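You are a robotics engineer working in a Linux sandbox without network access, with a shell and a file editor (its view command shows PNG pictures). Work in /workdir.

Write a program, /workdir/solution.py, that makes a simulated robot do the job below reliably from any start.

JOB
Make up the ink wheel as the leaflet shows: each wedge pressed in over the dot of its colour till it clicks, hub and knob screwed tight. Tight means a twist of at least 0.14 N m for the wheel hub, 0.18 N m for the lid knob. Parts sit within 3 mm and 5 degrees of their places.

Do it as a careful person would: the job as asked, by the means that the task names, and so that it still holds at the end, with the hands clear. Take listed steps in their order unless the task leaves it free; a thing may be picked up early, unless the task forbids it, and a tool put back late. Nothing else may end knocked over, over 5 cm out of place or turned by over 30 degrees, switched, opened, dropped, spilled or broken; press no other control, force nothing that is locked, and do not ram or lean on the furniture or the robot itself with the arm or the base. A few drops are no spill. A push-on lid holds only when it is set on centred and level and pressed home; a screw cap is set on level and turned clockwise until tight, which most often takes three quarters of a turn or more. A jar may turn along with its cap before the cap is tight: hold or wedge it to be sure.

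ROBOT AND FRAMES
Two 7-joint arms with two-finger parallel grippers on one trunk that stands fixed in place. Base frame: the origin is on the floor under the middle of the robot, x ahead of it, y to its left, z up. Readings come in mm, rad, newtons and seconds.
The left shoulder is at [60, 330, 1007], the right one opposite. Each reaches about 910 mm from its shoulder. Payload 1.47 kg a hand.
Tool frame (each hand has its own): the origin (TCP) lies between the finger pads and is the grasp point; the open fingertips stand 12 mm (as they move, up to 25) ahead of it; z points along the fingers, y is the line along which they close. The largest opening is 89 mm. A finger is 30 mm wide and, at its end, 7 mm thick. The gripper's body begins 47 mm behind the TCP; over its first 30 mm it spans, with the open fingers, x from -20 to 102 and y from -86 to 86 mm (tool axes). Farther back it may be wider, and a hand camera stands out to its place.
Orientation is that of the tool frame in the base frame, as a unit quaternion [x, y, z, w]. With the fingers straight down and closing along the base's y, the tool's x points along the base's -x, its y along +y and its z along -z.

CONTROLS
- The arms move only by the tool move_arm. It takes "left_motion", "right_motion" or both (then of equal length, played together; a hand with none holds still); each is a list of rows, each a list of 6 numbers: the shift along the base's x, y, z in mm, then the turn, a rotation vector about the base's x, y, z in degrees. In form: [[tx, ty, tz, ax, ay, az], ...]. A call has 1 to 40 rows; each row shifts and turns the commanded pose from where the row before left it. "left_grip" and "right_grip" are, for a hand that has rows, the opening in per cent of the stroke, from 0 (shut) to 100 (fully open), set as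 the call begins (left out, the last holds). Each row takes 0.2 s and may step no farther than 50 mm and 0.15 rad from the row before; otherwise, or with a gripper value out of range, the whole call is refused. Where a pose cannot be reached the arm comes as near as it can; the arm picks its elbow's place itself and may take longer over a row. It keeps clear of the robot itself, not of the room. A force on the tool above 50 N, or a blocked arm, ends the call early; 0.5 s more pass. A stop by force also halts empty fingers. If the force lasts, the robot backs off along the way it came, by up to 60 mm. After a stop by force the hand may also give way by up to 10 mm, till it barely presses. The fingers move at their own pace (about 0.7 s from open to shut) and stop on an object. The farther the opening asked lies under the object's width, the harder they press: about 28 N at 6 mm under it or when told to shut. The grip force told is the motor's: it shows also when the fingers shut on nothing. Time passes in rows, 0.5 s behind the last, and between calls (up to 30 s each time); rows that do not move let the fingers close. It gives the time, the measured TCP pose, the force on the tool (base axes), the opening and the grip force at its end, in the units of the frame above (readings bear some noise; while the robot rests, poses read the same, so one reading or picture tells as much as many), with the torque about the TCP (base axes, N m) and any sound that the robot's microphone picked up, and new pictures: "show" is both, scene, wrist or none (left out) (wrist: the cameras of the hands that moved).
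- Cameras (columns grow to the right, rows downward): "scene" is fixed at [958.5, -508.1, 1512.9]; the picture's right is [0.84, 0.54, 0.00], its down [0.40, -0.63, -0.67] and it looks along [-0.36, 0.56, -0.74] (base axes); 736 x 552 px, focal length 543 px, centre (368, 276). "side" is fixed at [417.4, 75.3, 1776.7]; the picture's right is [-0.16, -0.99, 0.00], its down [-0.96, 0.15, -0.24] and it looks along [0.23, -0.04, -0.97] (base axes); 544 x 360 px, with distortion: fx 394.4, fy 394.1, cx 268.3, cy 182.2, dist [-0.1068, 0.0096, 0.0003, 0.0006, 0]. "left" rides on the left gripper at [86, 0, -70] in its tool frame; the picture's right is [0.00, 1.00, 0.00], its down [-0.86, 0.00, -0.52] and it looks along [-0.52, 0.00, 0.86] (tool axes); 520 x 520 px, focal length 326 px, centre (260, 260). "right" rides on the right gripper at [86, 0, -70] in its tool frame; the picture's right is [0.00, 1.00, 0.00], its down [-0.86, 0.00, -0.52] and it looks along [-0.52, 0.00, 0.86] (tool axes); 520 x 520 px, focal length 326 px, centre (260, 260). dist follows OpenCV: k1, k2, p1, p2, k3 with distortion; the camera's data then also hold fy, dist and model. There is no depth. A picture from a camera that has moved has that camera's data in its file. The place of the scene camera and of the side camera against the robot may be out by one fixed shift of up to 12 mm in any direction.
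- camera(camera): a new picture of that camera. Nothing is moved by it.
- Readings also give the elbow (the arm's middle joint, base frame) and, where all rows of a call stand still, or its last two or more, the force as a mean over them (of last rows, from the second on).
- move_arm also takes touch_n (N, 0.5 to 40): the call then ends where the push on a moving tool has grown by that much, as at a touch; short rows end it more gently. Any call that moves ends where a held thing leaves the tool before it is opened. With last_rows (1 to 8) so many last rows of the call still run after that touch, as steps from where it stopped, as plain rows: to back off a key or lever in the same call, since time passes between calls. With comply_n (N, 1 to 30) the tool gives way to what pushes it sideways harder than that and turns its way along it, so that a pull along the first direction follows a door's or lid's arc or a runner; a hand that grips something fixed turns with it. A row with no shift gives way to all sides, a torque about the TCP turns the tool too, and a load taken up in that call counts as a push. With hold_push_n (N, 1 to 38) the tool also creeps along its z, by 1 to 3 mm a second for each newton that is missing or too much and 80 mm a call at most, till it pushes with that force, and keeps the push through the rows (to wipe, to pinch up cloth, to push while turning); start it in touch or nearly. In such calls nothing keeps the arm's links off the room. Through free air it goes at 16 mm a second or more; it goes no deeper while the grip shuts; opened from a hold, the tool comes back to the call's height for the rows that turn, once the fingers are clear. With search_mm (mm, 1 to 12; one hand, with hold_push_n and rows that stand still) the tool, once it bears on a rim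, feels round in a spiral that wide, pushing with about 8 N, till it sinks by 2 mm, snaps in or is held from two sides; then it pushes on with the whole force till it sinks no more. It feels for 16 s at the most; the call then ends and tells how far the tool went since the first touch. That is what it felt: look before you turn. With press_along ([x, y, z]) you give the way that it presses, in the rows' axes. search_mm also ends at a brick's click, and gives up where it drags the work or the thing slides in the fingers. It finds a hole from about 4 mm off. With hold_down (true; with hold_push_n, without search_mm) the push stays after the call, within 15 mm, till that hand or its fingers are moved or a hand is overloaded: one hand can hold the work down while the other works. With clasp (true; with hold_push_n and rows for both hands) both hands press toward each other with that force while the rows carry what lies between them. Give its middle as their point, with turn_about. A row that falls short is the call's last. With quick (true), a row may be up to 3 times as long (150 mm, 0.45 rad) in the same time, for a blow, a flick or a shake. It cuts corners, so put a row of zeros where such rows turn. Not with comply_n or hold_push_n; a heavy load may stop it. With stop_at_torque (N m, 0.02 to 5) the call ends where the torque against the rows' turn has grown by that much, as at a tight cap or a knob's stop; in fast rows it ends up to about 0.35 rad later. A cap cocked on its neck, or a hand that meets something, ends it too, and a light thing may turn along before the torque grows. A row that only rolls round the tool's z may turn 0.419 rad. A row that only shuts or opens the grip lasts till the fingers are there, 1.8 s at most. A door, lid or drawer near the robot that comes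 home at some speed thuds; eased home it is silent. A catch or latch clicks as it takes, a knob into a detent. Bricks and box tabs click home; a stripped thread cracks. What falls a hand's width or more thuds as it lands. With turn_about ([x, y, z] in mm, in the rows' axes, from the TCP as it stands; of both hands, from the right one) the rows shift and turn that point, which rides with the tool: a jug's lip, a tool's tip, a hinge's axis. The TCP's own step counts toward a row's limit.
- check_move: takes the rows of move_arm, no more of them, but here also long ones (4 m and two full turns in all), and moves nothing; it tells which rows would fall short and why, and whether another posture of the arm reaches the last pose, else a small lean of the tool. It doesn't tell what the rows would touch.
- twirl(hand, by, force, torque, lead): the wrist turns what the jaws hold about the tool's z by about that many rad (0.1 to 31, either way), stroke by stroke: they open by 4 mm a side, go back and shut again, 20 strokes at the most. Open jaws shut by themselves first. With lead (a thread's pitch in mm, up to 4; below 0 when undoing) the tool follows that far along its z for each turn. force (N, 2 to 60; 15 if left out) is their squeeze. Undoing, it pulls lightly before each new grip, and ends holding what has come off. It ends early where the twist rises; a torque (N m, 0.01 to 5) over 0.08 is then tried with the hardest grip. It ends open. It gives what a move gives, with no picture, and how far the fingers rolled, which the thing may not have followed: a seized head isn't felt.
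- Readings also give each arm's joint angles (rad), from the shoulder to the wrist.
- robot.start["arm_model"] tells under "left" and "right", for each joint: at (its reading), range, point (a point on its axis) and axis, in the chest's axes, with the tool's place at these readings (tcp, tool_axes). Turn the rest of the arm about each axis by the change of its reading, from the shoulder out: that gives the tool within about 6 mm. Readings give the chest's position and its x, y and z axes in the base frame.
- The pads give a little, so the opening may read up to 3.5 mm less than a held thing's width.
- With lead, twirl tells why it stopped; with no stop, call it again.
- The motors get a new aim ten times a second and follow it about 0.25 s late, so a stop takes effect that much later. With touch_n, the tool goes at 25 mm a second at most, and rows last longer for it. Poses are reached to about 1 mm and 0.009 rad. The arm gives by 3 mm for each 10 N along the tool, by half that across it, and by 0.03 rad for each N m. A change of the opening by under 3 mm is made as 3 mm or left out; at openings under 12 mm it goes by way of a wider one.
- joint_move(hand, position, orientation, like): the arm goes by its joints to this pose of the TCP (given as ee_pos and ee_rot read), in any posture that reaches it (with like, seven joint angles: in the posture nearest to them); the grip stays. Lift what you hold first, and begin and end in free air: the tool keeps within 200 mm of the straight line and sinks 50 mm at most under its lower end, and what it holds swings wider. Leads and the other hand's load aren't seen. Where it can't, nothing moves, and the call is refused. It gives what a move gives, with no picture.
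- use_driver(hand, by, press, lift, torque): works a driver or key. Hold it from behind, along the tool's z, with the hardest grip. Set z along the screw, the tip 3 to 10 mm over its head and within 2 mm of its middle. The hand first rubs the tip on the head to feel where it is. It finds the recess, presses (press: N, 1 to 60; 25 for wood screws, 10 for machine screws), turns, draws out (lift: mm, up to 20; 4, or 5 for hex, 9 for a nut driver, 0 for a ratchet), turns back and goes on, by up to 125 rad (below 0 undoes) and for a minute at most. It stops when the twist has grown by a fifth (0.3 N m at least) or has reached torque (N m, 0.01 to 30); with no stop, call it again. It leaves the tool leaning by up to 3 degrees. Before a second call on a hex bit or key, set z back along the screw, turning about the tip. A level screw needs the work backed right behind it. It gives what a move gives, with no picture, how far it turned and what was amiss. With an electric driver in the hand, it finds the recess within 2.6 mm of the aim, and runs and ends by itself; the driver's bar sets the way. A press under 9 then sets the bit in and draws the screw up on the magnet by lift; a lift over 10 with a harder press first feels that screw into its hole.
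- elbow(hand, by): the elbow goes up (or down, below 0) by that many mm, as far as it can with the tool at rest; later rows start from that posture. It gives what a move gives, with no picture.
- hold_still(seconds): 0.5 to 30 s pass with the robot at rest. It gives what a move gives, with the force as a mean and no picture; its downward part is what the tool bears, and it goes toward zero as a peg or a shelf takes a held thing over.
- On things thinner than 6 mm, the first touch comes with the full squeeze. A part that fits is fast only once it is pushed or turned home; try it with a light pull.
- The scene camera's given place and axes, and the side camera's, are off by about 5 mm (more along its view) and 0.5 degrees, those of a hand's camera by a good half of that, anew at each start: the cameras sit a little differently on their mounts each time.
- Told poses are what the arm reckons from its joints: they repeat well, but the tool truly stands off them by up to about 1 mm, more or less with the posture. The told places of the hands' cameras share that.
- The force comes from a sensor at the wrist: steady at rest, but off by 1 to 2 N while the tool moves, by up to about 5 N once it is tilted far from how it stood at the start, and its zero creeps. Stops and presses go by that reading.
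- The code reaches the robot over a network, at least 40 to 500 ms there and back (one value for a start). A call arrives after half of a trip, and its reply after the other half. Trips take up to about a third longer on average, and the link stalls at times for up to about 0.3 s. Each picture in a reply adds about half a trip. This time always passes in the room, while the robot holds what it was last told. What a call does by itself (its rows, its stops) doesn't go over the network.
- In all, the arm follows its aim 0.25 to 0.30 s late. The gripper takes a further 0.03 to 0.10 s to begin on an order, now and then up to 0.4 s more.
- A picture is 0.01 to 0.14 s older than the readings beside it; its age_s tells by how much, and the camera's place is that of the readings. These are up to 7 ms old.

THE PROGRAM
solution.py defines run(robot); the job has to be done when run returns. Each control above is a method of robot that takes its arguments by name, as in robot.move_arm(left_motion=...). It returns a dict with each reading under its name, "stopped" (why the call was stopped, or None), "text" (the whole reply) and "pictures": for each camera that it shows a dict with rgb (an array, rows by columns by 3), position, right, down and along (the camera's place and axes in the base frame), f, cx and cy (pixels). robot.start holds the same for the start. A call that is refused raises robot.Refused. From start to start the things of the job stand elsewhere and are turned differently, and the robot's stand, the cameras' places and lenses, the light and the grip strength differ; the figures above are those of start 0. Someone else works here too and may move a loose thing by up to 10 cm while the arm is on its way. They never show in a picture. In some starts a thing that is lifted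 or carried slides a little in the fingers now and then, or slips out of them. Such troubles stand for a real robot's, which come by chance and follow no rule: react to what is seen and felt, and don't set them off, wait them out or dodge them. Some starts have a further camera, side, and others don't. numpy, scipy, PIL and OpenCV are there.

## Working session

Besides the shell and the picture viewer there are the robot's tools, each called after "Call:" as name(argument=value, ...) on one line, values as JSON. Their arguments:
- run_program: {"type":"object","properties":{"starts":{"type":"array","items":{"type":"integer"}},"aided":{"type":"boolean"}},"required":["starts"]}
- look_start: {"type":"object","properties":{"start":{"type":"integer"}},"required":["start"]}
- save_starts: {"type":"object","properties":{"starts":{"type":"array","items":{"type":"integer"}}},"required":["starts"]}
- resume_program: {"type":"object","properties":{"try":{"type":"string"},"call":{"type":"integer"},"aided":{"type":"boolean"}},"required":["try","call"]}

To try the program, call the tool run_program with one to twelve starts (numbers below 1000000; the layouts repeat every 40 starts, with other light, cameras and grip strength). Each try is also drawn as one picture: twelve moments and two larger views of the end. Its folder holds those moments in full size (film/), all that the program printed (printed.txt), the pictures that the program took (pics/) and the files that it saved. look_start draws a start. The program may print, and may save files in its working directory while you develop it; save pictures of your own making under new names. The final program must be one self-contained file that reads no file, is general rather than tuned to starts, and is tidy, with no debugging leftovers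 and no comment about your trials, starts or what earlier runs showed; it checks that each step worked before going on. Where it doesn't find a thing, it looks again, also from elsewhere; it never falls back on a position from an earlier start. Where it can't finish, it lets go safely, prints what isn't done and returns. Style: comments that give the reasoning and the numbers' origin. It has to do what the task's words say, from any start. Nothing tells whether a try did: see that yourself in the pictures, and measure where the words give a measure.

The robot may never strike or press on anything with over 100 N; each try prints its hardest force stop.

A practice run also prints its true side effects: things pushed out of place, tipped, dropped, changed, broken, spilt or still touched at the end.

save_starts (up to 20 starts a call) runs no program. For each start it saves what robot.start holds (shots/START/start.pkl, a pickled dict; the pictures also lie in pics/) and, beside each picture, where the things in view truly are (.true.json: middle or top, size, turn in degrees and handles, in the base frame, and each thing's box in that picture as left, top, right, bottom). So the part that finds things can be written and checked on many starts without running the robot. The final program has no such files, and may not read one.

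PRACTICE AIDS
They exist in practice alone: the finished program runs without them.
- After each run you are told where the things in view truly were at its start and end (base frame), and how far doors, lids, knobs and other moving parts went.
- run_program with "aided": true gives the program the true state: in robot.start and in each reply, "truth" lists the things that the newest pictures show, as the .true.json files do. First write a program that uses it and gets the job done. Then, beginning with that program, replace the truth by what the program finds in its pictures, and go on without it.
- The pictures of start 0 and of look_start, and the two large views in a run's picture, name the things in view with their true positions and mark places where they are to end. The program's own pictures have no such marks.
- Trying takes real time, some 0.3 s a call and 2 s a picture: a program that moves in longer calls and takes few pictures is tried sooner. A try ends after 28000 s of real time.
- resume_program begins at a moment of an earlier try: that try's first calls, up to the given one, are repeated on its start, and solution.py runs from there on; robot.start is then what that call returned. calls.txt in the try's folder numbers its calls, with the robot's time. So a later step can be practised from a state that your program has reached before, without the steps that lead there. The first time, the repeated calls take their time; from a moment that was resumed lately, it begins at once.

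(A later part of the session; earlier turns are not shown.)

View /workdir/runs/042_start422/film.png

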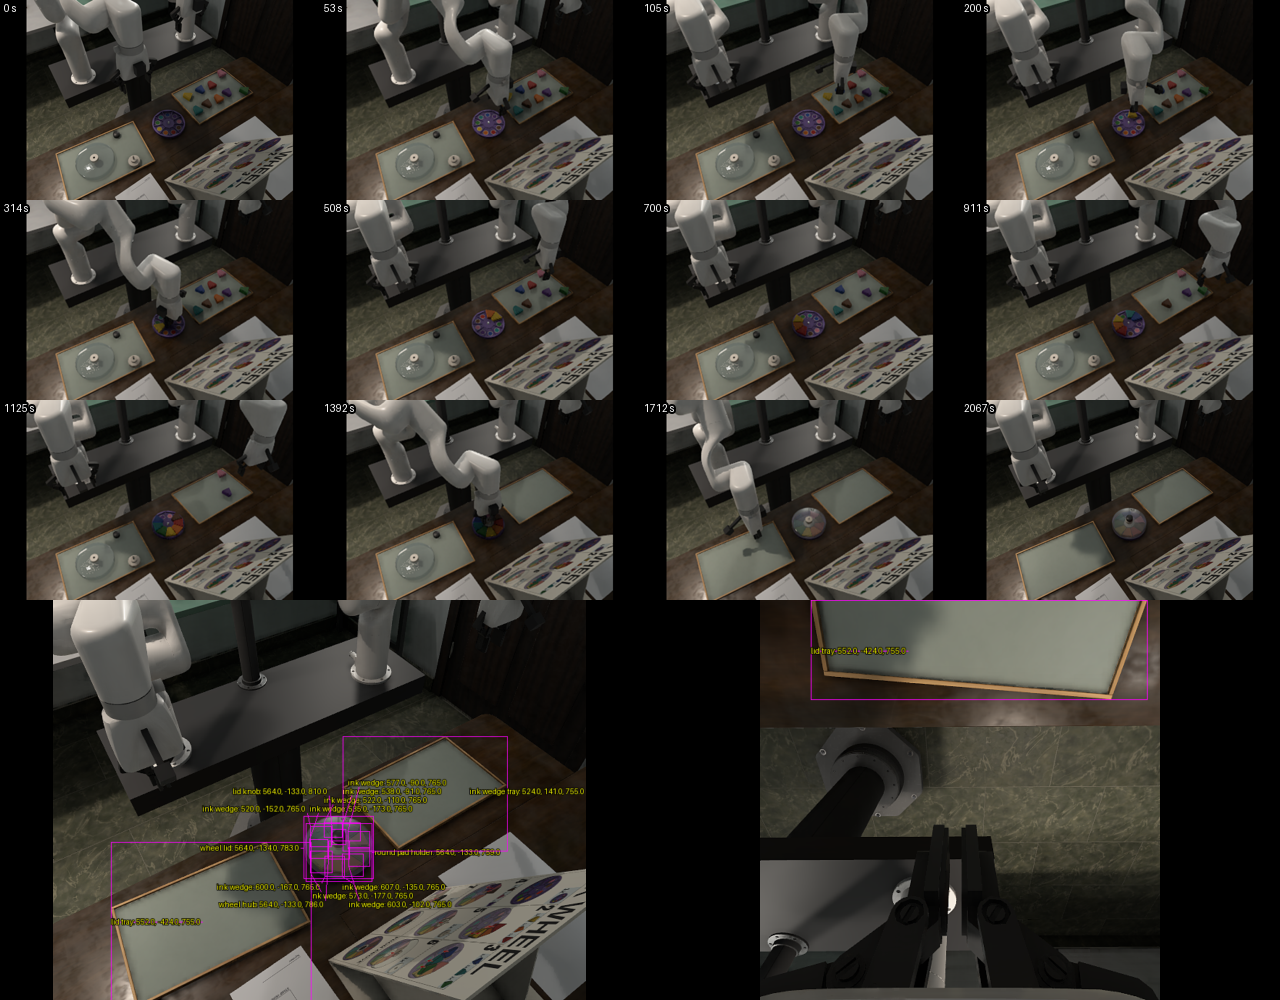

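```bash
cd /workdir && md5sum solution.py runs/042_start401/solution.py && sed -n 420,1000p solution.py
```

```text
e1935fa62ab18881131eb9966be4eb41  solution.py
e1935fa62ab18881131eb9966be4eb41  runs/042_start401/solution.py

def tone(light):
    """Colour as ln(red / green), ln(blue / green) and, with less weight, ln(brightness)."""
    log = np.log(light + 0.002)
    return np.stack([log[..., 0] - log[..., 1], log[..., 2] - log[..., 1], 0.4 * log.mean(-1)], -1)


def unlikeness(tones, colours):
    """How far each tone is from each of some colours, along a new last axis."""
    return np.linalg.norm(tones[..., None, :] - colours, axis=-1)


def patches(view, colours, around, radius, z, count):
    """Places at height z where a patch of one of these tones stands out from nearly all its surround."""
    around, grain = np.asarray(around, float), 2.0
    light, grid, seen = view.plan(around - radius - 34, around + radius + 34, z, grain)
    tones = cv2.GaussianBlur(tone(light), (0, 0), 1.5)
    # 34 mm is beyond the outline of any patch sought, seen from its middle.
    shifts = np.rint(34 / grain * heading(np.arange(0, 360, 45.0))[:, :2]).astype(int)
    steps = np.sort([np.linalg.norm(tones - np.roll(tones, shift, (0, 1)), axis=-1) for shift in shifts], 0)[1]
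    score = np.exp(-unlikeness(tones, colours).min(-1) ** 2 / 0.4) * steps / (steps + 0.3) * seen
    score = cv2.GaussianBlur(score, (0, 0), 2.5) * (np.abs(grid - around)[..., :2].max(-1) <= radius)
    return [grid[cell] for cell in summits(score, count, 25 / grain) if score[cell] > 0.1]


def mount_error(views, shape, poses):
    """The camera's mount error that makes all views agree on one pose of the shape on the table.

    poses are the shape's poses as fitted in each view.
    """
    marks = []
    for view, pose in zip(views, poses):
        edges = Edges(view, shape, pose, 1.5)
        offset, weight = edges.peaks()
        marks.append((edges, edges.pixels + offset[:, None] * edges.normals, weight))
    first = frame(above(poses[0][:3, 3], TABLE), bearing(poses[0][:, 0]))

    def misfit(x):
        pose, errors = moved(first, (0, 1, 5), x[6:9]), []
        for (edges, pixels, weight), stray in zip(marks, x[9:].reshape(-1, 3)):
            edges.view.remount(x[:6])
            found = edges.view.project(carry(pose, edges.points) + stray)
            errors.append(weight * ((found - pixels) * edges.normals).sum(1))
        # The pulls toward zero: mounts spread by 3 mm and 0.3 degrees, told poses stray by 0.2 mm.
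        return np.concatenate(errors + [x[:6] / [3, 3, 3, 0.3, 0.3, 0.3], x[9:] / 0.2])

    return least_squares(misfit, np.zeros(9 + 3 * len(views))).x[:6]


# The loose parts

# Tones of the inks in the order of their dots, clockwise; measured on wedges in light and shade.
INKS = {"red": (2.09, -0.19, -1.35), "orange": (1.27, -1.56, -1.2), "yellow": (0.35, -2.36, -0.95),
        "green": (-1.2, -1.18, -1.35), "teal": (-1.71, 0.02, -1.2), "blue": (-0.66, 1.24, -1.25),
        "purple": (0.7, 1.33, -1.25), "pink": (1.03, 0.35, -0.8), "brown": (0.62, -0.48, -1.45)}
# The wedges in the order of the leaflet's steps 2 to 4.
LEAFLET = ("yellow", "orange", "red", "blue", "teal", "green", "brown", "pink", "purple")
WHITE, BLACK = (0.05, -0.1, -0.7), (-0.05, 0.0, -1.8)  # the tones of hub and lid, and of the knob

# A way to pinch a part: the middle between two faces, the line of closing, the width, how far
# the faces reach from that middle along x, y and z, and the height that the fingers must stay above.
Hold = namedtuple("Hold", "middle line width reach floor", defaults=[-np.inf])
# One use of a hold: the tool's pose in the part's frame, the width, and how far it is from the best use.
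Grip = namedtuple("Grip", "tool width flaw", defaults=[0])


def tipped(angle, about):
    """The turn by an angle about the level axis at the bearing about."""
    return Rotation.from_rotvec(angle * heading(about), degrees=True)


def faces(view, pose, point, normal):
    """Whether a view looks at a face of a part from over 17 degrees above that face."""
    sight = carry(np.linalg.inv(pose), view.eye) - point
    return sight @ normal > 0.3 * np.linalg.norm(sight) and view.shows(carry(pose, [point]))[0]


def pad_missing(views, pose):
    """Whether a wedge that seems to stand about level at this pose is in truth upside down.

    The pad is 2.5 times darker than the body. So the sides' upper edge is on average no brighter than
    their middle, and upside down about twice as bright. A white sheen leaves the channels' spread alone.
    """
    corners, steps = trapezium(), []
    for view, (a, b) in product(views, zip(corners, np.roll(corners, -1, 0))):
        if faces(view, pose, [*(a + b) / 2, 15], heading(bearing(b - a) - 90)):
            side = np.linspace(a, b, 12)[2:-2]
            edge, middle = (view.colour(carry(pose, [[*point, z] for point in side for z in heights]))
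                            for heights in (range(18, 23), range(12, 16)))
            steps.append(np.log((np.ptp(edge) + 1e-4) / (np.ptp(middle) + 1e-4)))
    return tilt_of(pose) < 40 and len(steps) > 1 and np.mean(steps) > 0.25


def hole_shows(views, pose):
    """Whether the end of the knob that seems to be its top at this pose has the hole, which is quite black."""
    hole, rest = (carry(pose, ring(radius, 14.3).points) for radius in (1.2, 7))
    shares = [view.colour(hole).sum() / (view.colour(rest).sum() + 1e-5)
              for view in views if faces(view, pose, [0, 0, 14.3], [0, 0, 1])]
    return min(shares, default=1) < 0.25


class Part:
    """A loose part. For work it is pinched along its x, width apart, with the fingertips at height tip.

    face marks points on its top that show its colour, holds are its other grips, rests the ways it may lie,
    and overturned tells from views whether it is upside down. A wedge has the index of its pocket.
    For the round parts, seat is the height of the foot on the finished wheel, perch the same when it stands
    on the pin's top, torque the twist asked for, and screw_tip the fingertips' height while it is screwed.
    """

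    def __init__(self, name, shape, colours, face, radius, top, width, tip, holds, rests,
                 overturned=None, index=None, seat=None, perch=None, torque=None, screw_tip=None):
        self.name, self.shape, self.colours, self.face = name, shape, colours, face.points
        self.radius, self.top, self.width, self.tip = radius, top, width, tip
        self.holds, self.rests, self.overturned, self.index = holds, rests, overturned, index
        self.seat, self.perch, self.torque, self.screw_tip = seat, perch, torque, screw_tip
        self.round = index is None
        self.upright = [frame(yaw=yaw) for yaw in ([0] if self.round else range(0, 360, 8))]
        self.middle = np.array([0, 0, shape.points[:, 2].mean()])
        self.hull = np.r_[shape.points, shape.points * [1, 1, 0], [[0, 0, top]]]
        self.pose = None  # how it was last seen
        self.home = None  # a flat, free place within reach to put it down on

    @property
    def place(self):
        return carry(self.pose, self.middle)

    def span(self, pose):
        """The heights of the part's lowest and highest point, were it at this pose."""
        heights = carry(pose, self.hull)[:, 2]
        return heights.min(), heights.max()

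    def matches(self, light, tolerance=None):
        """Which lights are of the part's colours and of no other ink; neighbouring inks are 1.1 or more apart."""
        tones = tone(light)
        near = unlikeness(tones, self.colours).min(-1) < (tolerance or (0.65 if self.round else 0.9))
        return near & (self.round or unlikeness(tones, list(INKS.values())).argmin(-1) == self.index)

    def cover(self, view, pose):
        """The share of the part's top face that has its colour, were it at this pose."""
        points = carry(pose, self.face)
        return float(np.mean(self.matches(view.sample(view.project(points)), 0.65) & view.shows(points)))

    def fill(self, view, pose):
        """The same for all that lies just inside its edges."""
        points = carry(pose, self.middle + 0.85 * (self.shape.points - self.middle))
        points = points[self.shape.at(pose).hides(points, view.eye)]
        return float(np.mean(self.matches(view.sample(view.project(points))) & view.shows(points)))

    def spans(self, shift, turn):
        """The bounds for a fit that leaves the part free in every way that shows."""
        return {0: shift, 1: shift, 2: 2 * shift, 3: turn, 4: turn, **({} if self.round else {5: turn})}

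    def sightings(self, view, areas, count):
        """Likely places of the part in a view, as (score, pose), the best first.

        Each area is a place on the ground that the part may stand on, and a radius.
        """
        places, found = [], []
        for around, radius in areas:
            z = around[2] + self.face[:, 2].mean()
            places += [above(place, around[2]) for place in patches(view, self.colours, around, radius, z, count)]
            if self.round:
                # White on the grey trays is a poor patch, but a circle is quickly matched everywhere.
                places += [pose[:3, 3] for pose in spot(view, self.shape, around, radius, self.upright, count)]
        for place in places:
            pose = spot(view, self.shape, place, 18, self.upright)[0]
            spans = {0: 2, 1: 2, 2: 6} if self.round else {0: 2, 1: 2, 5: 5, 2: 6}
            pose, agreement = fit([view], self.shape, pose, spans)
            found.append((agreement * self.cover(view, pose) ** 2, pose))
        return sorted(found, key=lambda sighting: -sighting[0])

    def puzzle_out(self, views, around, grounds, others):
        """The score and pose of a part that may lie any way up, on ground at one of these heights.

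        The first view is from straight above.
        """
        shape, found = self.shape.at(frame(-self.middle)), []

        def judged(pose, agreement):
            sunk = self.span(pose)[0] < TABLE - 3
            return (not sunk) * agreement * np.mean([self.fill(view, pose) for view in views]), pose

        for ground, rest in product(grounds, self.rests):
            stances = [frame(yaw=yaw) @ frame(turn=rest) for yaw in range(0, 360, 8)]
            middle = above(around, ground - rest.apply(self.hull - self.middle)[:, 2].min())
            pose = spot(views[0], shape, middle, 22, stances, matches=self.matches)[0]
            # It may lie on other things, so it is first sought along the line of sight.
            sight = frame(pose[:3, 3], turn=Rotation.align_vectors([pose[:3, 3] - views[0].eye], [[0, 0, 1]])[0])
            stance = np.linalg.inv(sight) @ pose
            sight, _ = fit(views, shape.at(stance), sight, {2: 16, 0: 2, 1: 2}, others)
            pose = sight @ stance @ frame(-self.middle)
            found.append(judged(*fit(views, self.shape, pose, self.spans(1.5, 8), others)))
        # Either way up its outline is much the same, so the best are tried both ways, in two rounds.
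        turned_over = frame(self.middle, turn=tipped(180, 0)) @ frame(-self.middle)
        for count, shift in ((5, 2.5), (2, 1)):
            found.sort(key=lambda entry: -entry[0])
            found += [judged(*fit(views, self.shape, pose @ way, self.spans(shift, 4), others))
                      for _, pose in found[:count] for way in (np.eye(4), turned_over)]
        score, pose = max(found, key=lambda entry: entry[0])
        if self.overturned:
            other, _ = fit(views, self.shape, pose @ turned_over, self.spans(1.5, 3), others)
            if tilt_of(pose) > 140:
                pose, other = other, pose
            if self.overturned(views, pose):
                pose = other
        return score, pose

    def working_grip(self, side):
        """The grip from straight above, with the camera looking toward side."""
        return Grip(frame([0, 0, self.tip + tip_length(self.width)], turn=attitude(side)), self.width)

    def grips(self, pose):
        """All grips on the part at this pose for which the hand leans by under 45 degrees."""
        for hold, flip, swing in product(self.holds, (0, 180), range(0, 360, 6)):
            turn = (Rotation.align_vectors([hold.line], [[0, 1, 0]])[0]
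                    * Rotation.from_euler("zy", [flip, swing], degrees=True)).as_matrix()
            if (pose[:3, :3] @ turn)[2, 2] > -0.7:
                continue
            # The tips go at least 3 mm over the edge of the faces, and rather 8.
            edge = np.linalg.norm(turn[:, 2] * hold.reach)
            for overlap, aside in product((8, 5.5, 3), (0, -8, 8)):
                tool = frame(hold.middle + turn @ [aside, 0, overlap - edge - tip_length(hold.width)])
                tool[:3, :3] = turn
                if carry(tool, hand_points(hold.width))[:, 2].min() > hold.floor:
                    flaw = 3 * (8 - overlap) + abs(aside) + 10 * abs(hold.width - self.width) ** 0.1
                    yield Grip(tool, hold.width, flaw)

    def righting(self, grip):
        """The least tilt with which the part can be set down in this grip, as a Rotation.

        The hand has to stay off the ground. It leans by up to 40 degrees, or by up to 65 if that is
        needed to bring the tilt down to 40: from under 50 each part falls onto its foot.
        """
        back = -grip.tool[:3, 2]
        axis, full = bearing(back) - 90, np.degrees(np.arccos(np.clip(back[2], -1, 1)))
        angles = np.arange(max(0, full - 65, min(40, full - 40)), full + 3, 3)
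        ups = np.cos(np.radians(angles))[:, None] * [0, 0, 1] + np.sin(np.radians(angles))[:, None] * heading(axis + 90)
        points = carry(grip.tool, hand_points(grip.width + 7))
        clear = (points @ ups.T).min(0) > (self.hull @ ups.T).min(0) + 2
        return tipped(angles[clear.argmax() if clear.any() else -1], axis)


def all_parts():
    # A wedge is held by its parallel faces, by a flank and the corner across from it, or by top and foot.
    holds = [Hold((0, 0, 8.5), (1, 0, 0), WEDGE_WIDTH, (0, 7, 11.5)),
             Hold((3, 0, 10), (0, 0, 1), WEDGE_TOP, (14, 14, 0))]
    holds += [Hold((8.8, -3.7 * side, 8.5), heading(110 * side), 39.3, (0, 0, 9)) for side in (1, -1)]
    # It rests on its foot, an end or a flank, or leans on something; the leans are about 20 degrees apart.
    rests = [tipped(0, 0)] + [tipped(90, about) for about in (90, -90, -20, -160)]
    rests += [tipped(angle, about) for angle, step in ((20, 60), (42, 36), (65, 30)) for about in range(0, 360, step)]
    face = polygon(trapezium(3), 19) + polygon(trapezium(8), 19)
    parts = {}
    for index, (name, pad) in enumerate(INKS.items()):
        # The body is of a purer and brighter colour than the pad.
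        body = np.multiply(pad, [1.3, 1.3, 1]) + [0, 0, 0.2]
        parts[name] = Part(f"{name} wedge", WEDGE, [pad, body], face, 28, WEDGE_TOP, WEDGE_WIDTH, 12, holds, rests,
                           pad_missing, index)

    def all_round(low, high, width, floor=-np.inf):
        return [Hold((0, 0, (low + high) / 2), heading(angle), width, (0, 0, (high - low) / 2), floor)
< truncated lines 265-269 >
...6) + ring(7, 27), 23, 52.5, 21.6, 18.8,
                        all_round(16.5, 28, 21.6, 17) + all_round(0, 16, 44.5), rests[:14],
                        seat=8.7, perch=STUD_TOP, torque=0.14, screw_tip=22.3)
    parts["lid"] = Part("lid", LID, [WHITE], ring(11, 35) + ring(7, 35), 72, 35, 29.6, 24.5,
                        all_round(23, 35, 29.6, 23), rests[:5], seat=16, perch=38.5)
    parts["knob"] = Part("lid knob", KNOB, [BLACK], ring(10, 14) + ring(7, 10), 14, 17.2, 27.3, 4,
                         all_round(0, 14.3, 27.3), rests, hole_shows, seat=51, perch=61.3, torque=0.18, screw_tip=5.5)
    return parts


# The hands

DOWN = Rotation.from_quat([0, 1, 0, 0])
STILL = [0.0] * 6
CAMERA = (86.25, 0, -69.9)  # a hand's camera in the tool's frame


class Setback(Exception):
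    """A try at a step went wrong; the step looks again and starts over."""


class Stuck(Exception):
    """The job can't go on."""


def attitude(yaw, lean=(0, 0, 0)):
    """Fingers down with the camera looking toward yaw, then leant by a rotation vector."""
    return Rotation.from_rotvec(lean, degrees=True) * Rotation.from_euler("z", yaw, degrees=True) * DOWN


def yaw_and_lean(pose):
    """The inverse of attitude, for a pose of the tool."""
    axis = np.cross([0, 0, -1], pose[:3, 2])
    lean = (180 - tilt_of(pose)) * axis / max(np.linalg.norm(axis), 1e-9)
    return bearing(Rotation.from_rotvec(-lean, degrees=True).apply(-pose[:3, 0])), lean


class Hand:
    """One arm. Rows add to the commanded pose, so that pose (aim, yaw, lean) is kept here."""

    def __init__(self, robot, side):
        self.robot, self.side = robot, side
        self.sign = 1 if side == "left" else -1
        self.shoulder = np.add(robot.start["chest position"], robot.start["arm_model"][side]["point"][0])
        self.reply = robot.start
        self.mount, self.shifts = np.zeros(6), []
        # The part in the fingers, its pose in the tool's frame, and its width between them.
        self.held, self.load, self.width = None, None, None
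        self.yaw = self.yaw_at(self.place, np.degrees(self.read("joint angles")[6]) + 180)
        self.resync()

    def read(self, name):
        return self.reply[f"{self.side}_{name}"]

    @property
    def place(self):
        return np.array(self.read("ee_pos"), float)

    @property
    def pose(self):
        return frame(self.place, turn=Rotation.from_quat(self.read("ee_rot")))

    @property
    def gap(self):
        return self.read("finger_gap")

    def resync(self):
        """After a stop, the commanded pose is the one that is read."""
        self.aim = self.place
        yaw, self.lean = yaw_and_lean(self.pose)
        self.yaw += wrap(yaw - self.yaw)

    def azimuth(self, place):
        return bearing(np.asarray(place)[:2] - self.shoulder[:2])

    def roll(self, place, yaw):
        """About where the last joint stands: 180 with the camera on the far side, 0 and 360 at its ends."""
        return (self.sign * (yaw - self.azimuth(place))) % 360

    def yaw_at(self, place, roll):
        return self.azimuth(place) + self.sign * roll

    def outward(self, place, angle):
        """The lean that points the fingers away from the shoulder."""
        return angle * heading(self.azimuth(place) - 90)

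    def slack(self, place, lean=(0, 0, 0)):
        """How many mm of reach are left. By the arm's model its wrist lies 247 mm behind the TCP
        and 76 mm off the tool's axis, and gets 649 mm from the shoulder."""
        along = Rotation.from_rotvec(lean, degrees=True).apply([0, 0, -1])
        v = np.asarray(place) - 247 * along - self.shoulder
        ahead = v @ along
        return 649 - np.hypot(ahead, np.linalg.norm(v - ahead * along) - 76)

    def lean_for(self, place):
        """The least lean that reaches a place."""
        leans = [self.outward(place, angle) for angle in range(41)]
        return next((lean for lean in leans if self.slack(place, lean) >= SPARE), leans[-1])

    def play(self, rows, gap=None, **options):
        """Run rows, and tell whether they were stopped. The pads give by 3.5 mm at most, so 6 mean a loss."""
        if gap is not None:
            options[self.side + "_grip"] = float(np.clip(100 * gap / OPEN, 0, 100))
        self.reply = self.robot.move_arm(**{self.side + "_motion": rows}, **options)
        stopped = self.reply["stopped"] or ""
        if "left the tool" in stopped or (self.held and self.gap < self.width - 6):
            self.resync()
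            raise Setback("it slipped out of the fingers")
        return bool(stopped)

    def move(self, place=None, yaw=None, lean=None, gap=None, pace=40.0):
        """Go straight through free air, by pace mm a row; the wrist turns the way that it can."""
        place = self.aim if place is None else np.array(place, float)
        lean = self.lean if lean is None else np.array(lean, float)
        yaw = self.yaw if yaw is None else self.yaw_at(place, self.roll(place, yaw))
        swing = abs(yaw - self.yaw) + np.linalg.norm(lean - self.lean)
        count = int(max(1, np.ceil(np.linalg.norm(place - self.aim) / pace), np.ceil(swing / 8)))
        turns = [attitude(self.yaw + s * (yaw - self.yaw), self.lean + s * (lean - self.lean))
                 for s in np.linspace(0, 1, count + 1)]
        rows = [np.r_[(place - self.aim) / count, (b * a.inv()).as_rotvec(degrees=True)].tolist()
                for a, b in zip(turns, turns[1:])]
        start = self.yaw
        for first in range(0, count, 40):
            self.yaw = start + (yaw - start) * min(first + 20, (first + count) / 2) / count
            if self.play(rows[first:first + 40], gap):
                self.resync()
                raise Setback("the hand met something on its way")
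        self.aim, self.yaw, self.lean = place, yaw, lean
        if np.linalg.norm(self.place - place) > 2:
            self.play([STILL] * 3)
        if np.linalg.norm(self.place - place) > 2.5:
            self.resync()

    def jump(self, place, roll):
        """Go by the joints to a high, free place, into the posture with the elbow on top."""
        place = np.array(place, float)
        yaw = self.yaw_at(place, roll)
        like = [np.radians(-self.sign * self.azimuth(place)), 0, 0, 1.8, 0, 1.3, np.radians(roll - 180)]
        try:
            self.reply = self.robot.joint_move(hand=self.side, position=place.tolist(),
                                               orientation=attitude(yaw).as_quat().tolist(), like=like)
        except self.robot.Refused as refusal:
            raise Setback("the arm can't change its posture") from refusal
        self.yaw = yaw
        self.resync()

    def home_in(self, place, rise, yaw, lean=(0, 0, 0), force=3, tolerance=0.7):
        """Come to a place exactly, along the fingers from rise before it; tells whether a touch came first.

        The arm keeps to its line best in slow descents, mostly to 0.4 mm; what is left is steered out.
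        """
        along = attitude(yaw, lean).apply([0, 0, 1])
        for allowance in (1, 1, 1.2, 1.4, 1.7, 2.1):
            self.move(place - rise * along, yaw, lean)
            if apart(self.place, place - rise * along) < 3:
                touched = self.touch(place[2], force, 1, along)
                if touched or apart(self.place, place) < allowance * tolerance:
                    return touched
            self.aim[:2] = self.place[:2]
        raise Setback("the arm does not get there")

    def touch(self, z, force, step=0.8, way=(0, 0, -1)):
        """Sink toward height z till the push has grown by force; tells whether it did."""
        slope = np.array(way) / -way[2]
        while self.aim[2] > z + 0.01:
            count = int(min(40, np.ceil((self.aim[2] - z) / step)))
            row = slope * min(step, (self.aim[2] - z) / count)
            if self.play([[*row.tolist(), 0, 0, 0]] * count, touch_n=force):
                self.aim = self.aim + slope * (self.aim[2] - self.place[2])
                return True
            self.aim = self.aim + count * row
        return False

    def press(self, force):
        """Push down with this force from where the fingers touch; tells whether it snapped.

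        Under 22 N the arm gives outward by about 2 mm and would take the work along, so the rows slant back.
        """
        back = -0.2 * heading(self.azimuth(self.aim))
        self.play([[back[0], back[1], -0.8, 0, 0, 0]] * 25, touch_n=force)
        self.resync()
        return "snap" in self.reply["text"]

    def grip(self, gap):
        self.play([STILL], gap)

    def release(self, gap):
        self.held = None
        self.grip(gap)

    def spin(self):
        """A long clockwise stroke; tells whether the twist rose above the 0.04 N m of a free thread."""
        stopped = self.play([STILL] * 4 + [[0, 0, 0, 0, 0, -10]] * 30, hold_push_n=9, stop_at_torque=0.09)
        self.yaw -= 150
        self.resync()
        return stopped

    def tighten(self, push, zero):
        """A slow clockwise stroke, ended if the fingers slide down; gives the twist at rest after each 3 degrees."""
        self.play([STILL] * 6, hold_push_n=push)
        start, twists = self.place[2], []
        while len(twists) < 12 and self.place[2] > start - 2:
            self.play([[0, 0, 0, 0, 0, -1]] * 3, hold_push_n=push)
            twists.append(self.read("torque")[2] - zero)
        self.resync()
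        return twists

    def look(self):
        """A view from this hand's camera; the still row brings readings that belong to the picture."""
        self.play([STILL], show="wrist")
        picture = self.reply["pictures"][self.side]
        # The told camera stands off the told tool by a steady shift of up to 1 mm. It is taken out,
        # or it would count twice whenever the hand turns round between picking and placing.
        self.shifts.append(picture["position"] - carry(self.pose, CAMERA))
        picture["position"] = picture["position"] - np.mean(self.shifts, 0)
        return View(picture, self.pose, self.gap, self.mount)


# The job

WHEEL_R = 72.0  # the lid's radius; the holder's is 2 mm less
SEATED_TOP = TABLE + POCKET_Z + WEDGE_TOP
LID_TOP = TABLE + 39.0
LEAD_IN = frame([5, 0, 0])  # where a wedge is let go, told from its seat
MISSED = 3.7  # an unpressed wedge feels 1 to 2 mm proud, one on a divider 5 or more


class Job:
    def __init__(self, robot):
        self.robot = robot
        self.left, self.right = Hand(robot, "left"), Hand(robot, "right")
        self.parts = all_parts()
        self.holder = None   # its pose, with x toward the red dot
        self.fitted = []     # the parts that are on it
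        self.stock = []      # where the parts stood at first
        self.tries = 0       # how often the present step has gone wrong
        self.misgrips = []   # poses of the tool at which a pinch has failed in the present step

    def hand_for(self, part):
        return self.right if part.round else self.left

    def loose_parts(self):
        return [part for part in self.parts.values() if part.pose is not None and part not in self.fitted]

    def filled(self):
        return [part.index for part in self.fitted if not part.round]

    # Getting about

    def wheel_top(self):
        return TABLE + max([WEDGE_TOP + 8] + [part.seat + part.top for part in self.fitted if part.round])

    def cruise(self):
        """A height of the TCP at which the fingertips pass 15 mm over the hub's pin, on the tray or the wheel."""
        return max(TRAY + self.parts["hub"].top, self.wheel_top()) + tip_length(0) + 15

    def skyline(self, a, b, radius, but=None):
        """The height of the tallest thing within radius of the way from a to b."""
        way = np.linspace(a, b, 40)
        things = [(part.place, part.radius, part.span(part.pose)[1]) for part in self.loose_parts() if part is not but]
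        # A holder that is lost may stand anywhere.
        things.append((a if self.holder is None else self.holder[:3, 3], WHEEL_R, self.wheel_top()))
        return max([TRAY + WEDGE_TOP + 3] + [top for place, size, top in things
                                             if min(apart(place, point) for point in way) < radius + size + 15])

    def park(self, hand):
        place = [400, 400 * hand.sign, 1000]
        if apart(hand.aim, place) > 5:
            hand.move(above(hand.aim, max(hand.aim[2], self.cruise() + 20)))
            hand.move(place, 180, (0, 0, 0))

    def travel(self, hand, place, yaw, lean=(0, 0, 0), gap=None):
        """Take the empty hand to a place, over all that stands on the table."""
        self.park(self.left if hand is self.right else self.right)
        joints = hand.read("joint angles")
        if place[2] < 950 and (joints[1] < 0.05 or abs(joints[2]) > 0.7):
            # Rows that take the upper arm through the upright swing the elbow aside, in the end
            # so far that the shoulder is at its stop. So that stretch is made by the joints.
            self.park(hand)
            hand.jump(hand.aim, 180)
            hand.jump(above(hand.shoulder + 560 * heading(hand.azimuth(place)), 930), 180)
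        if hand.aim[2] < self.cruise():
            hand.move(above(hand.aim, self.cruise()), pace=20)
        hand.move(above(place, max(place[2], self.cruise())), yaw, lean, gap)
        if hand.touch(place[2], 5, 4):
            raise Setback("the hand came down on something")

    def survey(self, hand, x, y):
        """A wide view from 300 mm up; it shows from about 100 mm before (x, y) to 200 mm beyond."""
        self.travel(hand, [x, y, 1000], 180, (0, -15, 0), OPEN)
        return hand.look()

    def close_view(self, hand, place, z, roll, past=45, aside=0):
        """A view from nearly straight above a place: the camera stands 86 mm behind the TCP."""
        yaw = hand.yaw_at(place, roll)
        station = above(place, max(z, self.cruise())) + past * heading(yaw) + aside * heading(yaw + 90)
        # Out of reach the hand first stays behind by up to 40 mm, and then leans.
        station -= np.clip(SPARE + 4 - hand.slack(station), 0, 40) * heading(hand.azimuth(station))
        self.travel(hand, station, yaw, hand.lean_for(station), OPEN)
        return hand.look()

    def stations(self, hand):
        """Places for wide views that together cover the table as far as this hand reaches, its own side first."""
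        places = (600, 270), (490, 330), (600, 30), (490, 60), (580, 480), (690, 180), (560, -150)
        return [(x, y * hand.sign) for x, y in places]

    # The holder

    def wheel(self):
        """The holder with all that has been put on it."""
        return sum((part.shape.at(frame([0, 0, part.seat])) for part in self.fitted if part.round),
                   holder_shape(self.filled()))

    def inks_seen(self, view, pose):
        """How many pockets would show their own colour, by dot or wedge, with the holder at this pose."""
        count = 0
```

```bash
cd /workdir && sed -n 1000,1330p solution.py
```

```text
        count = 0
        for index, ink in enumerate(INKS.values()):
            mark = carry(pose @ pocket(index), ring(4, WEDGE_TOP * (index in self.filled()), (4, 0), 8).points)
            count += view.shows(mark).all() and np.linalg.norm(tone(view.colour(mark))[:2] - ink[:2]) < 0.5
        return count

    def match_holder(self, view, around, radius, yaws, others=Shape()):
        """The holder's pose in a view, or None. Its nine sectors are told apart by their colours."""
        shape = self.wheel()
        pose = spot(view, shape, above(around, TABLE), radius, [frame(yaw=yaw) for yaw in yaws])[0]
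        pose = max((pose @ frame(yaw=40 * step) for step in range(9)), key=lambda pose: self.inks_seen(view, pose))
        pose, _ = fit([view], shape, pose, {0: 2.5, 1: 2.5, 2: 8}, others)
        pose, agreement = fit([view], shape, pose, {0: 1, 1: 1, 5: 3, 2: 1}, others)
        inks = self.inks_seen(view, pose)
        # A bare holder agrees by 0.8, a full one through the clear lid by 0.3 to 0.4, a wrong place by 0.2.
        # The lid washes out the colours, but from the hub on they no longer matter.
        confirmed = self.holder is not None and apart(pose[:3, 3], around) < 4 and agreement > 0.22
        found = agreement > 0.26 if self.parts["hub"] in self.fitted else agreement > 0.3 and inks >= 3
        return pose if confirmed or found else None

    def seek_holder(self):
        """Look for the holder between the arms, from one place after another."""
        for x, y in [(620, 0), (500, 0), (620, 150), (620, -180), (700, -30)]:
            view = self.survey(self.right, x, y)
            pose = self.match_holder(view, [x + 40, y], 190, np.arange(0, 360 if self.fitted else 40, 4))
            if pose is not None:
                self.holder = frame(above(pose[:3, 3], TABLE), bearing(pose[:, 0]))
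                return
        raise Setback("the holder is not to be seen")

    def track_holder(self, view, others=Shape()):
        """Renew the holder's pose from a close view; every push shifts it a little."""
        yaw = bearing(self.holder[:, 0])
        pose = self.match_holder(view, self.holder[:3, 3], 25, yaw + np.arange(-20, 21, 4), others)
        if pose is None:
            self.holder = None
            raise Setback("the holder is not where it was")
        self.holder = frame(above(pose[:3, 3], TABLE), bearing(pose[:, 0]))
        return pose

    def view_holder(self, hand):
        view = self.close_view(hand, self.holder[:3, 3], 860, 180, 30)
        self.track_holder(view)
        return view

    def calibrate(self, hand):
        """Find how a camera sits on its hand, from four views of the holder, unless that is known."""
        if hand.mount.any():
            return
        views, poses = [], []
        for roll, aside in ((60, 0), (180, 45), (180, -45), (300, 0)):
            views.append(self.close_view(hand, self.holder[:3, 3], 870, roll, 30, aside))
            poses.append(self.track_holder(views[-1]))
        mount = mount_error(views, self.wheel(), poses)
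        places = []
        for view in views:
            view.remount(mount)
            places.append(self.track_holder(view)[:3, 3])
        if np.ptp(places, axis=0)[:2].max() > 1.5:
            raise Setback("the views of the holder disagree")
        hand.mount = mount

    def room(self, hand, around, but=None):
        """A grid of places on the table, and how far each is from any edge or thing but one part (None: the holder)."""
        around, edges = np.asarray(around, float), []
        for aside in (-40, 40):
            view = self.survey(hand, min(around[0] - 60, 660), around[1] + aside)
            light, grid, seen = view.plan(around - 260, around + 260, TABLE + 3, 2.0)
            tones = cv2.GaussianBlur(tone(light), (0, 0), 1)
            step = np.linalg.norm(cv2.morphologyEx(tones, cv2.MORPH_GRADIENT, np.ones((4, 4))), axis=-1)
            # Rims and parts make a step of 0.9 or more, shadows one of 0.3.
            edges.append((step > 0.6) | ~seen)
        # A sheen on the table moves with the camera, so only what both views show counts.
        blocked = edges[0] & edges[1]
        things = {part: (part.place, part.radius) for part in self.loose_parts()}
        things[None] = self.holder[:3, 3], WHEEL_R + 6
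        place, radius = things.pop(but)
        blocked &= np.linalg.norm((grid - place)[..., :2], axis=-1) > radius + 4
        for place, radius in things.values():
            blocked |= np.linalg.norm((grid - place)[..., :2], axis=-1) < radius
        return grid, 2.0 * cv2.distanceTransform(np.pad(~blocked, 1).astype(np.uint8), cv2.DIST_L2, 5)[1:-1, 1:-1]

    def want_of_reach(self, place):
        """By how much the hands fall short of a holder here, when the next pockets face the left arm."""
        near_pockets = above(place, 790) - 30 * heading(self.left.azimuth(place))
        left = 2 * SPARE - self.left.slack(near_pockets) if len(self.filled()) < len(LEAFLET) else 0
        # The right arm's highest exact work is on the knob, with its TCP about 95 mm over the table.
        return max(0, left, 2 * SPARE - self.right.slack(above(place, TABLE + 95)))

    def handy_place(self):
        """The nearest place that the holder can slide to in a straight line and both hands reach."""
        start = self.holder[:3, 3]
        grid, clear = self.room(self.right, start)

        def clearance(place):
            return clear[tuple(np.rint((place - grid[0, 0])[:2] / 2).astype(int))]

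        need = min(WHEEL_R + 4, clearance(start) - 2)
        places = [start + step * heading(angle) for step in range(0, 170, 5) for angle in range(0, 360, 10)]
        places.sort(key=lambda place: 10 * self.want_of_reach(place + [3, 0, 0]) + apart(place, start))
        return next(place for place in places if min(map(clearance, np.linspace(start, place, 20))) >= need)

    def shift_holder(self, place, turn):
        """Slide the holder by its stud or the hub's pin, and turn it; it is lifted by 1 mm so that it doesn't rub."""
        ends = [above(end, 785) for end in (self.holder[:3, 3], place)]
        leans = {hand: max(map(hand.lean_for, ends), key=np.linalg.norm) for hand in (self.right, self.left)}
        # The less a hand has to lean, the more of the stud it gets hold of.
        hand, lean = min(leans.items(), key=lambda entry: np.linalg.norm(entry[1]))
        self.calibrate(hand)
        self.view_holder(hand)
        start, hub = self.holder[:3, 3], self.parts["hub"]
        top = hub.seat + hub.top if hub in self.fitted else STUD_TOP
        # The tips' low corner goes 7 mm down the stud, which is 3 mm over the plateau round it.
        # Leaning tips take the stud up to 8 mm toward that corner, so that they still cover 4 mm of it.
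        along = attitude(0, lean).apply([0, 0, 1])
        slope = np.hypot(*along[:2])
        tips = start + [0, 0, top - 7 + 15 * slope] + min(8, 30 * slope) * heading(hand.azimuth(start))
        grasp, yaw = tips - tip_length(6) * along, hand.yaw_at(start, 180) - turn / 2
        self.travel(hand, grasp + [0, 0, 25], yaw, lean, 13)
        if hand.touch(grasp[2], 4, 1.5):
            raise Setback("the fingers did not get down beside the stud")
        hand.grip(0)
        if hand.gap < 2:  # stud and pin are 6 mm thick or more, and the pads give by 3.5
            raise Setback("the fingers did not close on the stud")
        hand.move(hand.aim + [0, 0, 1])
        hand.move(hand.aim + place - start, yaw + turn, pace=10)
        hand.move(hand.aim - [0, 0, 1])
        hand.grip(13)
        hand.move(hand.aim + [0, 0, 30], pace=10)
        self.holder = frame(place, bearing(self.holder[:, 0]) + turn)
        self.view_holder(hand)

    def ready_holder(self, part):
        """See to it that the holder is known and stands where this part can be put on it."""
        if self.holder is None:
            self.seek_holder()
        elif self.tries:
            self.view_holder(self.hand_for(part))
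        self.calibrate(self.right)
        if part in self.fitted:
            return
        for _ in range(3):
            if self.want_of_reach(self.holder[:3, 3]) < SPARE:
                break
            self.shift_holder(self.handy_place(), 0)
        if part.round:
            return
        self.calibrate(self.left)
        if self.left.slack(above((self.seat(part) @ LEAD_IN)[:3, 3], 790)) < SPARE:
            # The leaflet's steps fill three pockets in a row: turn the middle one to the left arm.
            place, middle = self.holder[:3, 3], part.index // 3 * 3 + 1
            facing = bearing((self.holder @ pocket(middle))[:, 0])
            self.shift_holder(place, wrap(self.left.azimuth(place) + 180 - facing))

    def seat(self, part):
        return self.holder @ pocket(part.index)

    # Loose parts

    def areas(self, place, radius):
        """Where to seek a part near a place: at the trays' height and, if it may have fallen there, on the wheel."""
        areas = [(above(place, TRAY), radius)]
        if self.fitted and apart(place, self.holder[:3, 3]) < radius + WHEEL_R:
            top = LID_TOP if self.parts["lid"] in self.fitted else SEATED_TOP
            areas.append((above(place, top), radius) if radius < WHEEL_R else (above(self.holder[:3, 3], top), WHEEL_R))
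        return areas

    def take_stock(self):
        """Note what stands where, so that it is kept clear of; each part is looked at anew before it is taken."""
        for hand in (self.left, self.right):
            x, y = self.stations(hand)[0]
            view = self.survey(hand, x, y)
            for part in self.parts.values():
                if self.hand_for(part) is hand:
                    sightings = part.sightings(view, self.areas([x + 30, y], 250), 2)
                    if sightings and sightings[0][0] > 0.42:
                        part.pose = sightings[0][1]
        self.stock = [part.place[:2] for part in self.loose_parts()]

    def leads(self, part):
        """Places to look for a part, each with a radius: where it was last seen, then what wide views suggest."""
        hand = self.hand_for(part)
        stations, faint = self.stations(hand), []
        if part.pose is not None:
            yield part.place, 65
            stations.insert(0, (np.clip(part.place[0] - 50, 450, 680), part.place[1]))
        for x, y in stations:
            for score, pose in part.sightings(self.survey(hand, x, y), self.areas([x + 30, y], 230), 3)[:4]:
                place = pose[:3, 3]
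                if hand.slack(place + [0, 0, 35], hand.outward(place, 30)) < 0:
                    continue
                # Upright a part scores 0.45 or more, tumbled as little as 0.03.
                if score > 0.35:
                    yield place, 30
                elif score > 0.02:
                    faint.append((score, place))
        faint.sort(key=lambda lead: -lead[0])
        for k, (_, place) in enumerate(faint):
            if all(apart(place, other) > 25 for _, other in faint[:k]):
                yield place, 30

    def lies_flat(self, pose):
        """Whether a part stands on the table or a tray; fits are good to 2 degrees and 1.7 mm."""
        return (tilt_of(pose) < 3.5 and min(abs(pose[2, 3] - z) for z in (TABLE, TRAY)) < 2.4
                and apart(pose[:3, 3], self.holder[:3, 3]) > WHEEL_R)

    def inspect(self, part, place, radius, thorough):
        """The pose of a part near a place, from views on opposite sides; None if it isn't there."""
        hand, z = self.hand_for(part), TRAY + part.top + 70
        rolls = sorted((90, 270), key=lambda roll: abs(roll - hand.roll(hand.aim, hand.yaw)))
        views = [self.close_view(hand, place, z, rolls[0])]
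        sightings = [pose for _, pose in part.sightings(views[0], self.areas(place, radius), 2)
                     if part.fill(views[0], pose) > 0.3]
        if not sightings:
            return None
        place = sightings[0][:3, 3]
        views.append(self.close_view(hand, place, z, rolls[1]))
        others = self.wheel().at(self.holder) if apart(place, self.holder[:3, 3]) < 2 * WHEEL_R else Shape()
        pose, agreement = fit(views, part.shape, sightings[0], part.spans(2.5, 4), others)
        score = agreement * min(part.cover(view, pose) for view in views)
        if thorough or score < 0.35 or not self.lies_flat(pose):
            # Three views from 35 degrees aside show its sides, and so how it is tilted and which way is up.
            slanted = [self.close_view(hand, place, z, 180 + (rolls[1] - 180) * share, -15) for share in (1.3, 0, -1.3)]
            views = views[::-1] + slanted
            score, pose = part.puzzle_out(views, place, [ground[2] for ground, _ in self.areas(place, 10)], others)
            if score < 0.3:
                return None
        if self.lies_flat(pose):
            ground = min((TABLE, TRAY), key=lambda z: abs(z - pose[2, 3]))
            level = frame(above(carry(pose, part.middle), ground), bearing(pose[:, 0]))
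            pose, _ = fit(views, part.shape, level, {0: 1, 1: 1} if part.round else {0: 1, 1: 1, 5: 2})
        return pose

    def find(self, part, thorough):
        """Renew a part's pose. The search runs twice, since the part may be moved while it goes on."""
        for _ in range(2):
            for place, radius in self.leads(part):
                pose = self.inspect(part, place, radius, thorough)
                if pose is not None:
                    part.pose = pose
                    return
        raise Stuck(f"the {part.name} is not to be seen")

    def sheathed(self, part, load, width):
        """How far the hand has to draw back for its fingertips to be 5 mm clear of a part."""
        return tip_length(width) - carry(load, part.hull)[:, 2].min() + 5

    def pinch(self, part, grip):
        """Come in with 6 mm of room on each side, and squeeze fully."""
        hand, tool, load = self.hand_for(part), part.pose @ grip.tool, np.linalg.inv(grip.tool)
        yaw, lean = yaw_and_lean(tool)
        rise = self.sheathed(part, load, grip.width)
        self.misgrips.append(tool)
        self.travel(hand, carry(tool, [0, 0, -rise - 8]), yaw, lean, grip.width + 12)
        if hand.home_in(tool[:3, 3], rise, yaw, lean, 4, 1.2):
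            raise Setback("the fingers landed on something")
        hand.grip(grip.width - 10)
        if not -4 < hand.gap - grip.width < 2.5:
            raise Setback("the fingers did not close on it")
        self.misgrips.pop()
        # Closing centres the part between the fingers and squares it to them; the hand's other errors stay.
        load[[0, 2], 3] = (np.linalg.inv(hand.pose) @ part.pose)[[0, 2], 3]
        hand.held, hand.load, hand.width = part, load, grip.width

    def carry_to(self, part, pose):
        """Carry the held part low, so that a fall would be short, to above a pose for it."""
        hand = self.hand_for(part)
        tool = pose @ np.linalg.inv(hand.load)
        yaw, lean = yaw_and_lean(tool)
        hang = max(tool[2, 3] - part.span(pose)[0], hand.place[2] - part.span(hand.pose @ hand.load)[0])
        # Its rim has to clear everything even if it slides in the fingers, by 6 mm and 8 degrees.
        sag = 6 + part.radius * np.sin(np.radians(8))
        # As the hand swings the part dips by up to 0.15 mm a degree, and a leaning hand needs more room.
        swing = max(np.linalg.norm(lean), np.linalg.norm(hand.lean))
        z = self.skyline(hand.aim, tool[:3, 3], part.radius + 2 * swing, part) + hang + sag + 0.15 * swing
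        if hand.aim[2] < z:
            hand.move(above(hand.aim, z), pace=10)
        hand.move(above(tool[:3, 3], z), yaw, lean, pace=25)

    def let_go(self, part):
        hand = self.hand_for(part)
        part.pose = hand.pose @ hand.load
        hand.release(hand.width + 7)
        hand.move(hand.aim - (self.sheathed(part, hand.load, hand.width) + 4) * hand.pose[:3, 2], pace=6)

    def put_down(self, part):
        """Set the held part on its home, as upright as the grip allows, the hand leaning away from its shoulder."""
        hand = self.hand_for(part)
        stance = frame(turn=part.righting(Grip(np.linalg.inv(hand.load), hand.width))) @ frame(-part.middle)
        poses = [frame(above(part.home, TRAY - part.span(stance)[0]), yaw) @ stance for yaw in range(0, 360, 10)]

        def ease(pose):
            tool = pose @ np.linalg.inv(hand.load)
            yaw, lean = yaw_and_lean(tool)
            roll = hand.roll(tool[:3, 3], yaw)
            return hand.slack(tool[:3, 3], lean) - 1000 * (abs(roll - 180) > 140) - 0.01 * abs(abs(roll - 180) - 90)

        pose = max(poses, key=ease)
        self.carry_to(part, pose)
        hand.touch((pose @ np.linalg.inv(hand.load))[2, 3] - 10, 3, 1.5)
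        self.let_go(part)

    def free_place(self, part):
        """A clear, flat place well within reach and near the part.

        The table's edge hardly shows against the floor, so the place lies between those where things have stood.
        """
        hand = self.hand_for(part)
        around = part.place - max(0, 70 - hand.slack(above(part.place, 790))) * heading(hand.azimuth(part.place))
        grid, clear = self.room(hand, around, part)
        places, clear = grid[::3, ::3].reshape(-1, 3), clear[::3, ::3].ravel()
        outline = cv2.convexHull(np.float32(self.stock + [self.holder[:2, 3]]))
        wants = [part.radius + 18 - clear, [3 * SPARE - hand.slack(above(place, 790)) for place in places],
                 [-15 - cv2.pointPolygonTest(outline, place[:2], True) for place in places]]
        return places[np.argmin(np.linalg.norm(places - around, axis=1) + 30 * np.clip(wants, 0, None).sum(0))]

    def ease_of(self, hand, tool):
        """Above 0 where the arm reaches a pose of the tool, with its wrist 25 degrees from its ends."""
        yaw, lean = yaw_and_lean(tool)
        return min(hand.slack(tool[:3, 3], lean) - SPARE, 155 - abs(hand.roll(tool[:3, 3], yaw) - 180))

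    def failures(self, tool):
        """How many pinches have failed with the fingers at much the same places."""
        return sum(apart(tool[:3, 3], other[:3, 3]) < 5 and abs(tool[:3, 1] @ other[:3, 1]) > 0.95
                   for other in self.misgrips)

    def rearrange(self, part):
        """Move a part that lies tilted, hemmed in or far off to a free place, by the best grip that has room."""
        hand = self.hand_for(part)
        part.home = self.free_place(part)
        things = sum((other.shape.at(other.pose) for other in self.loose_parts() if other is not part),
```

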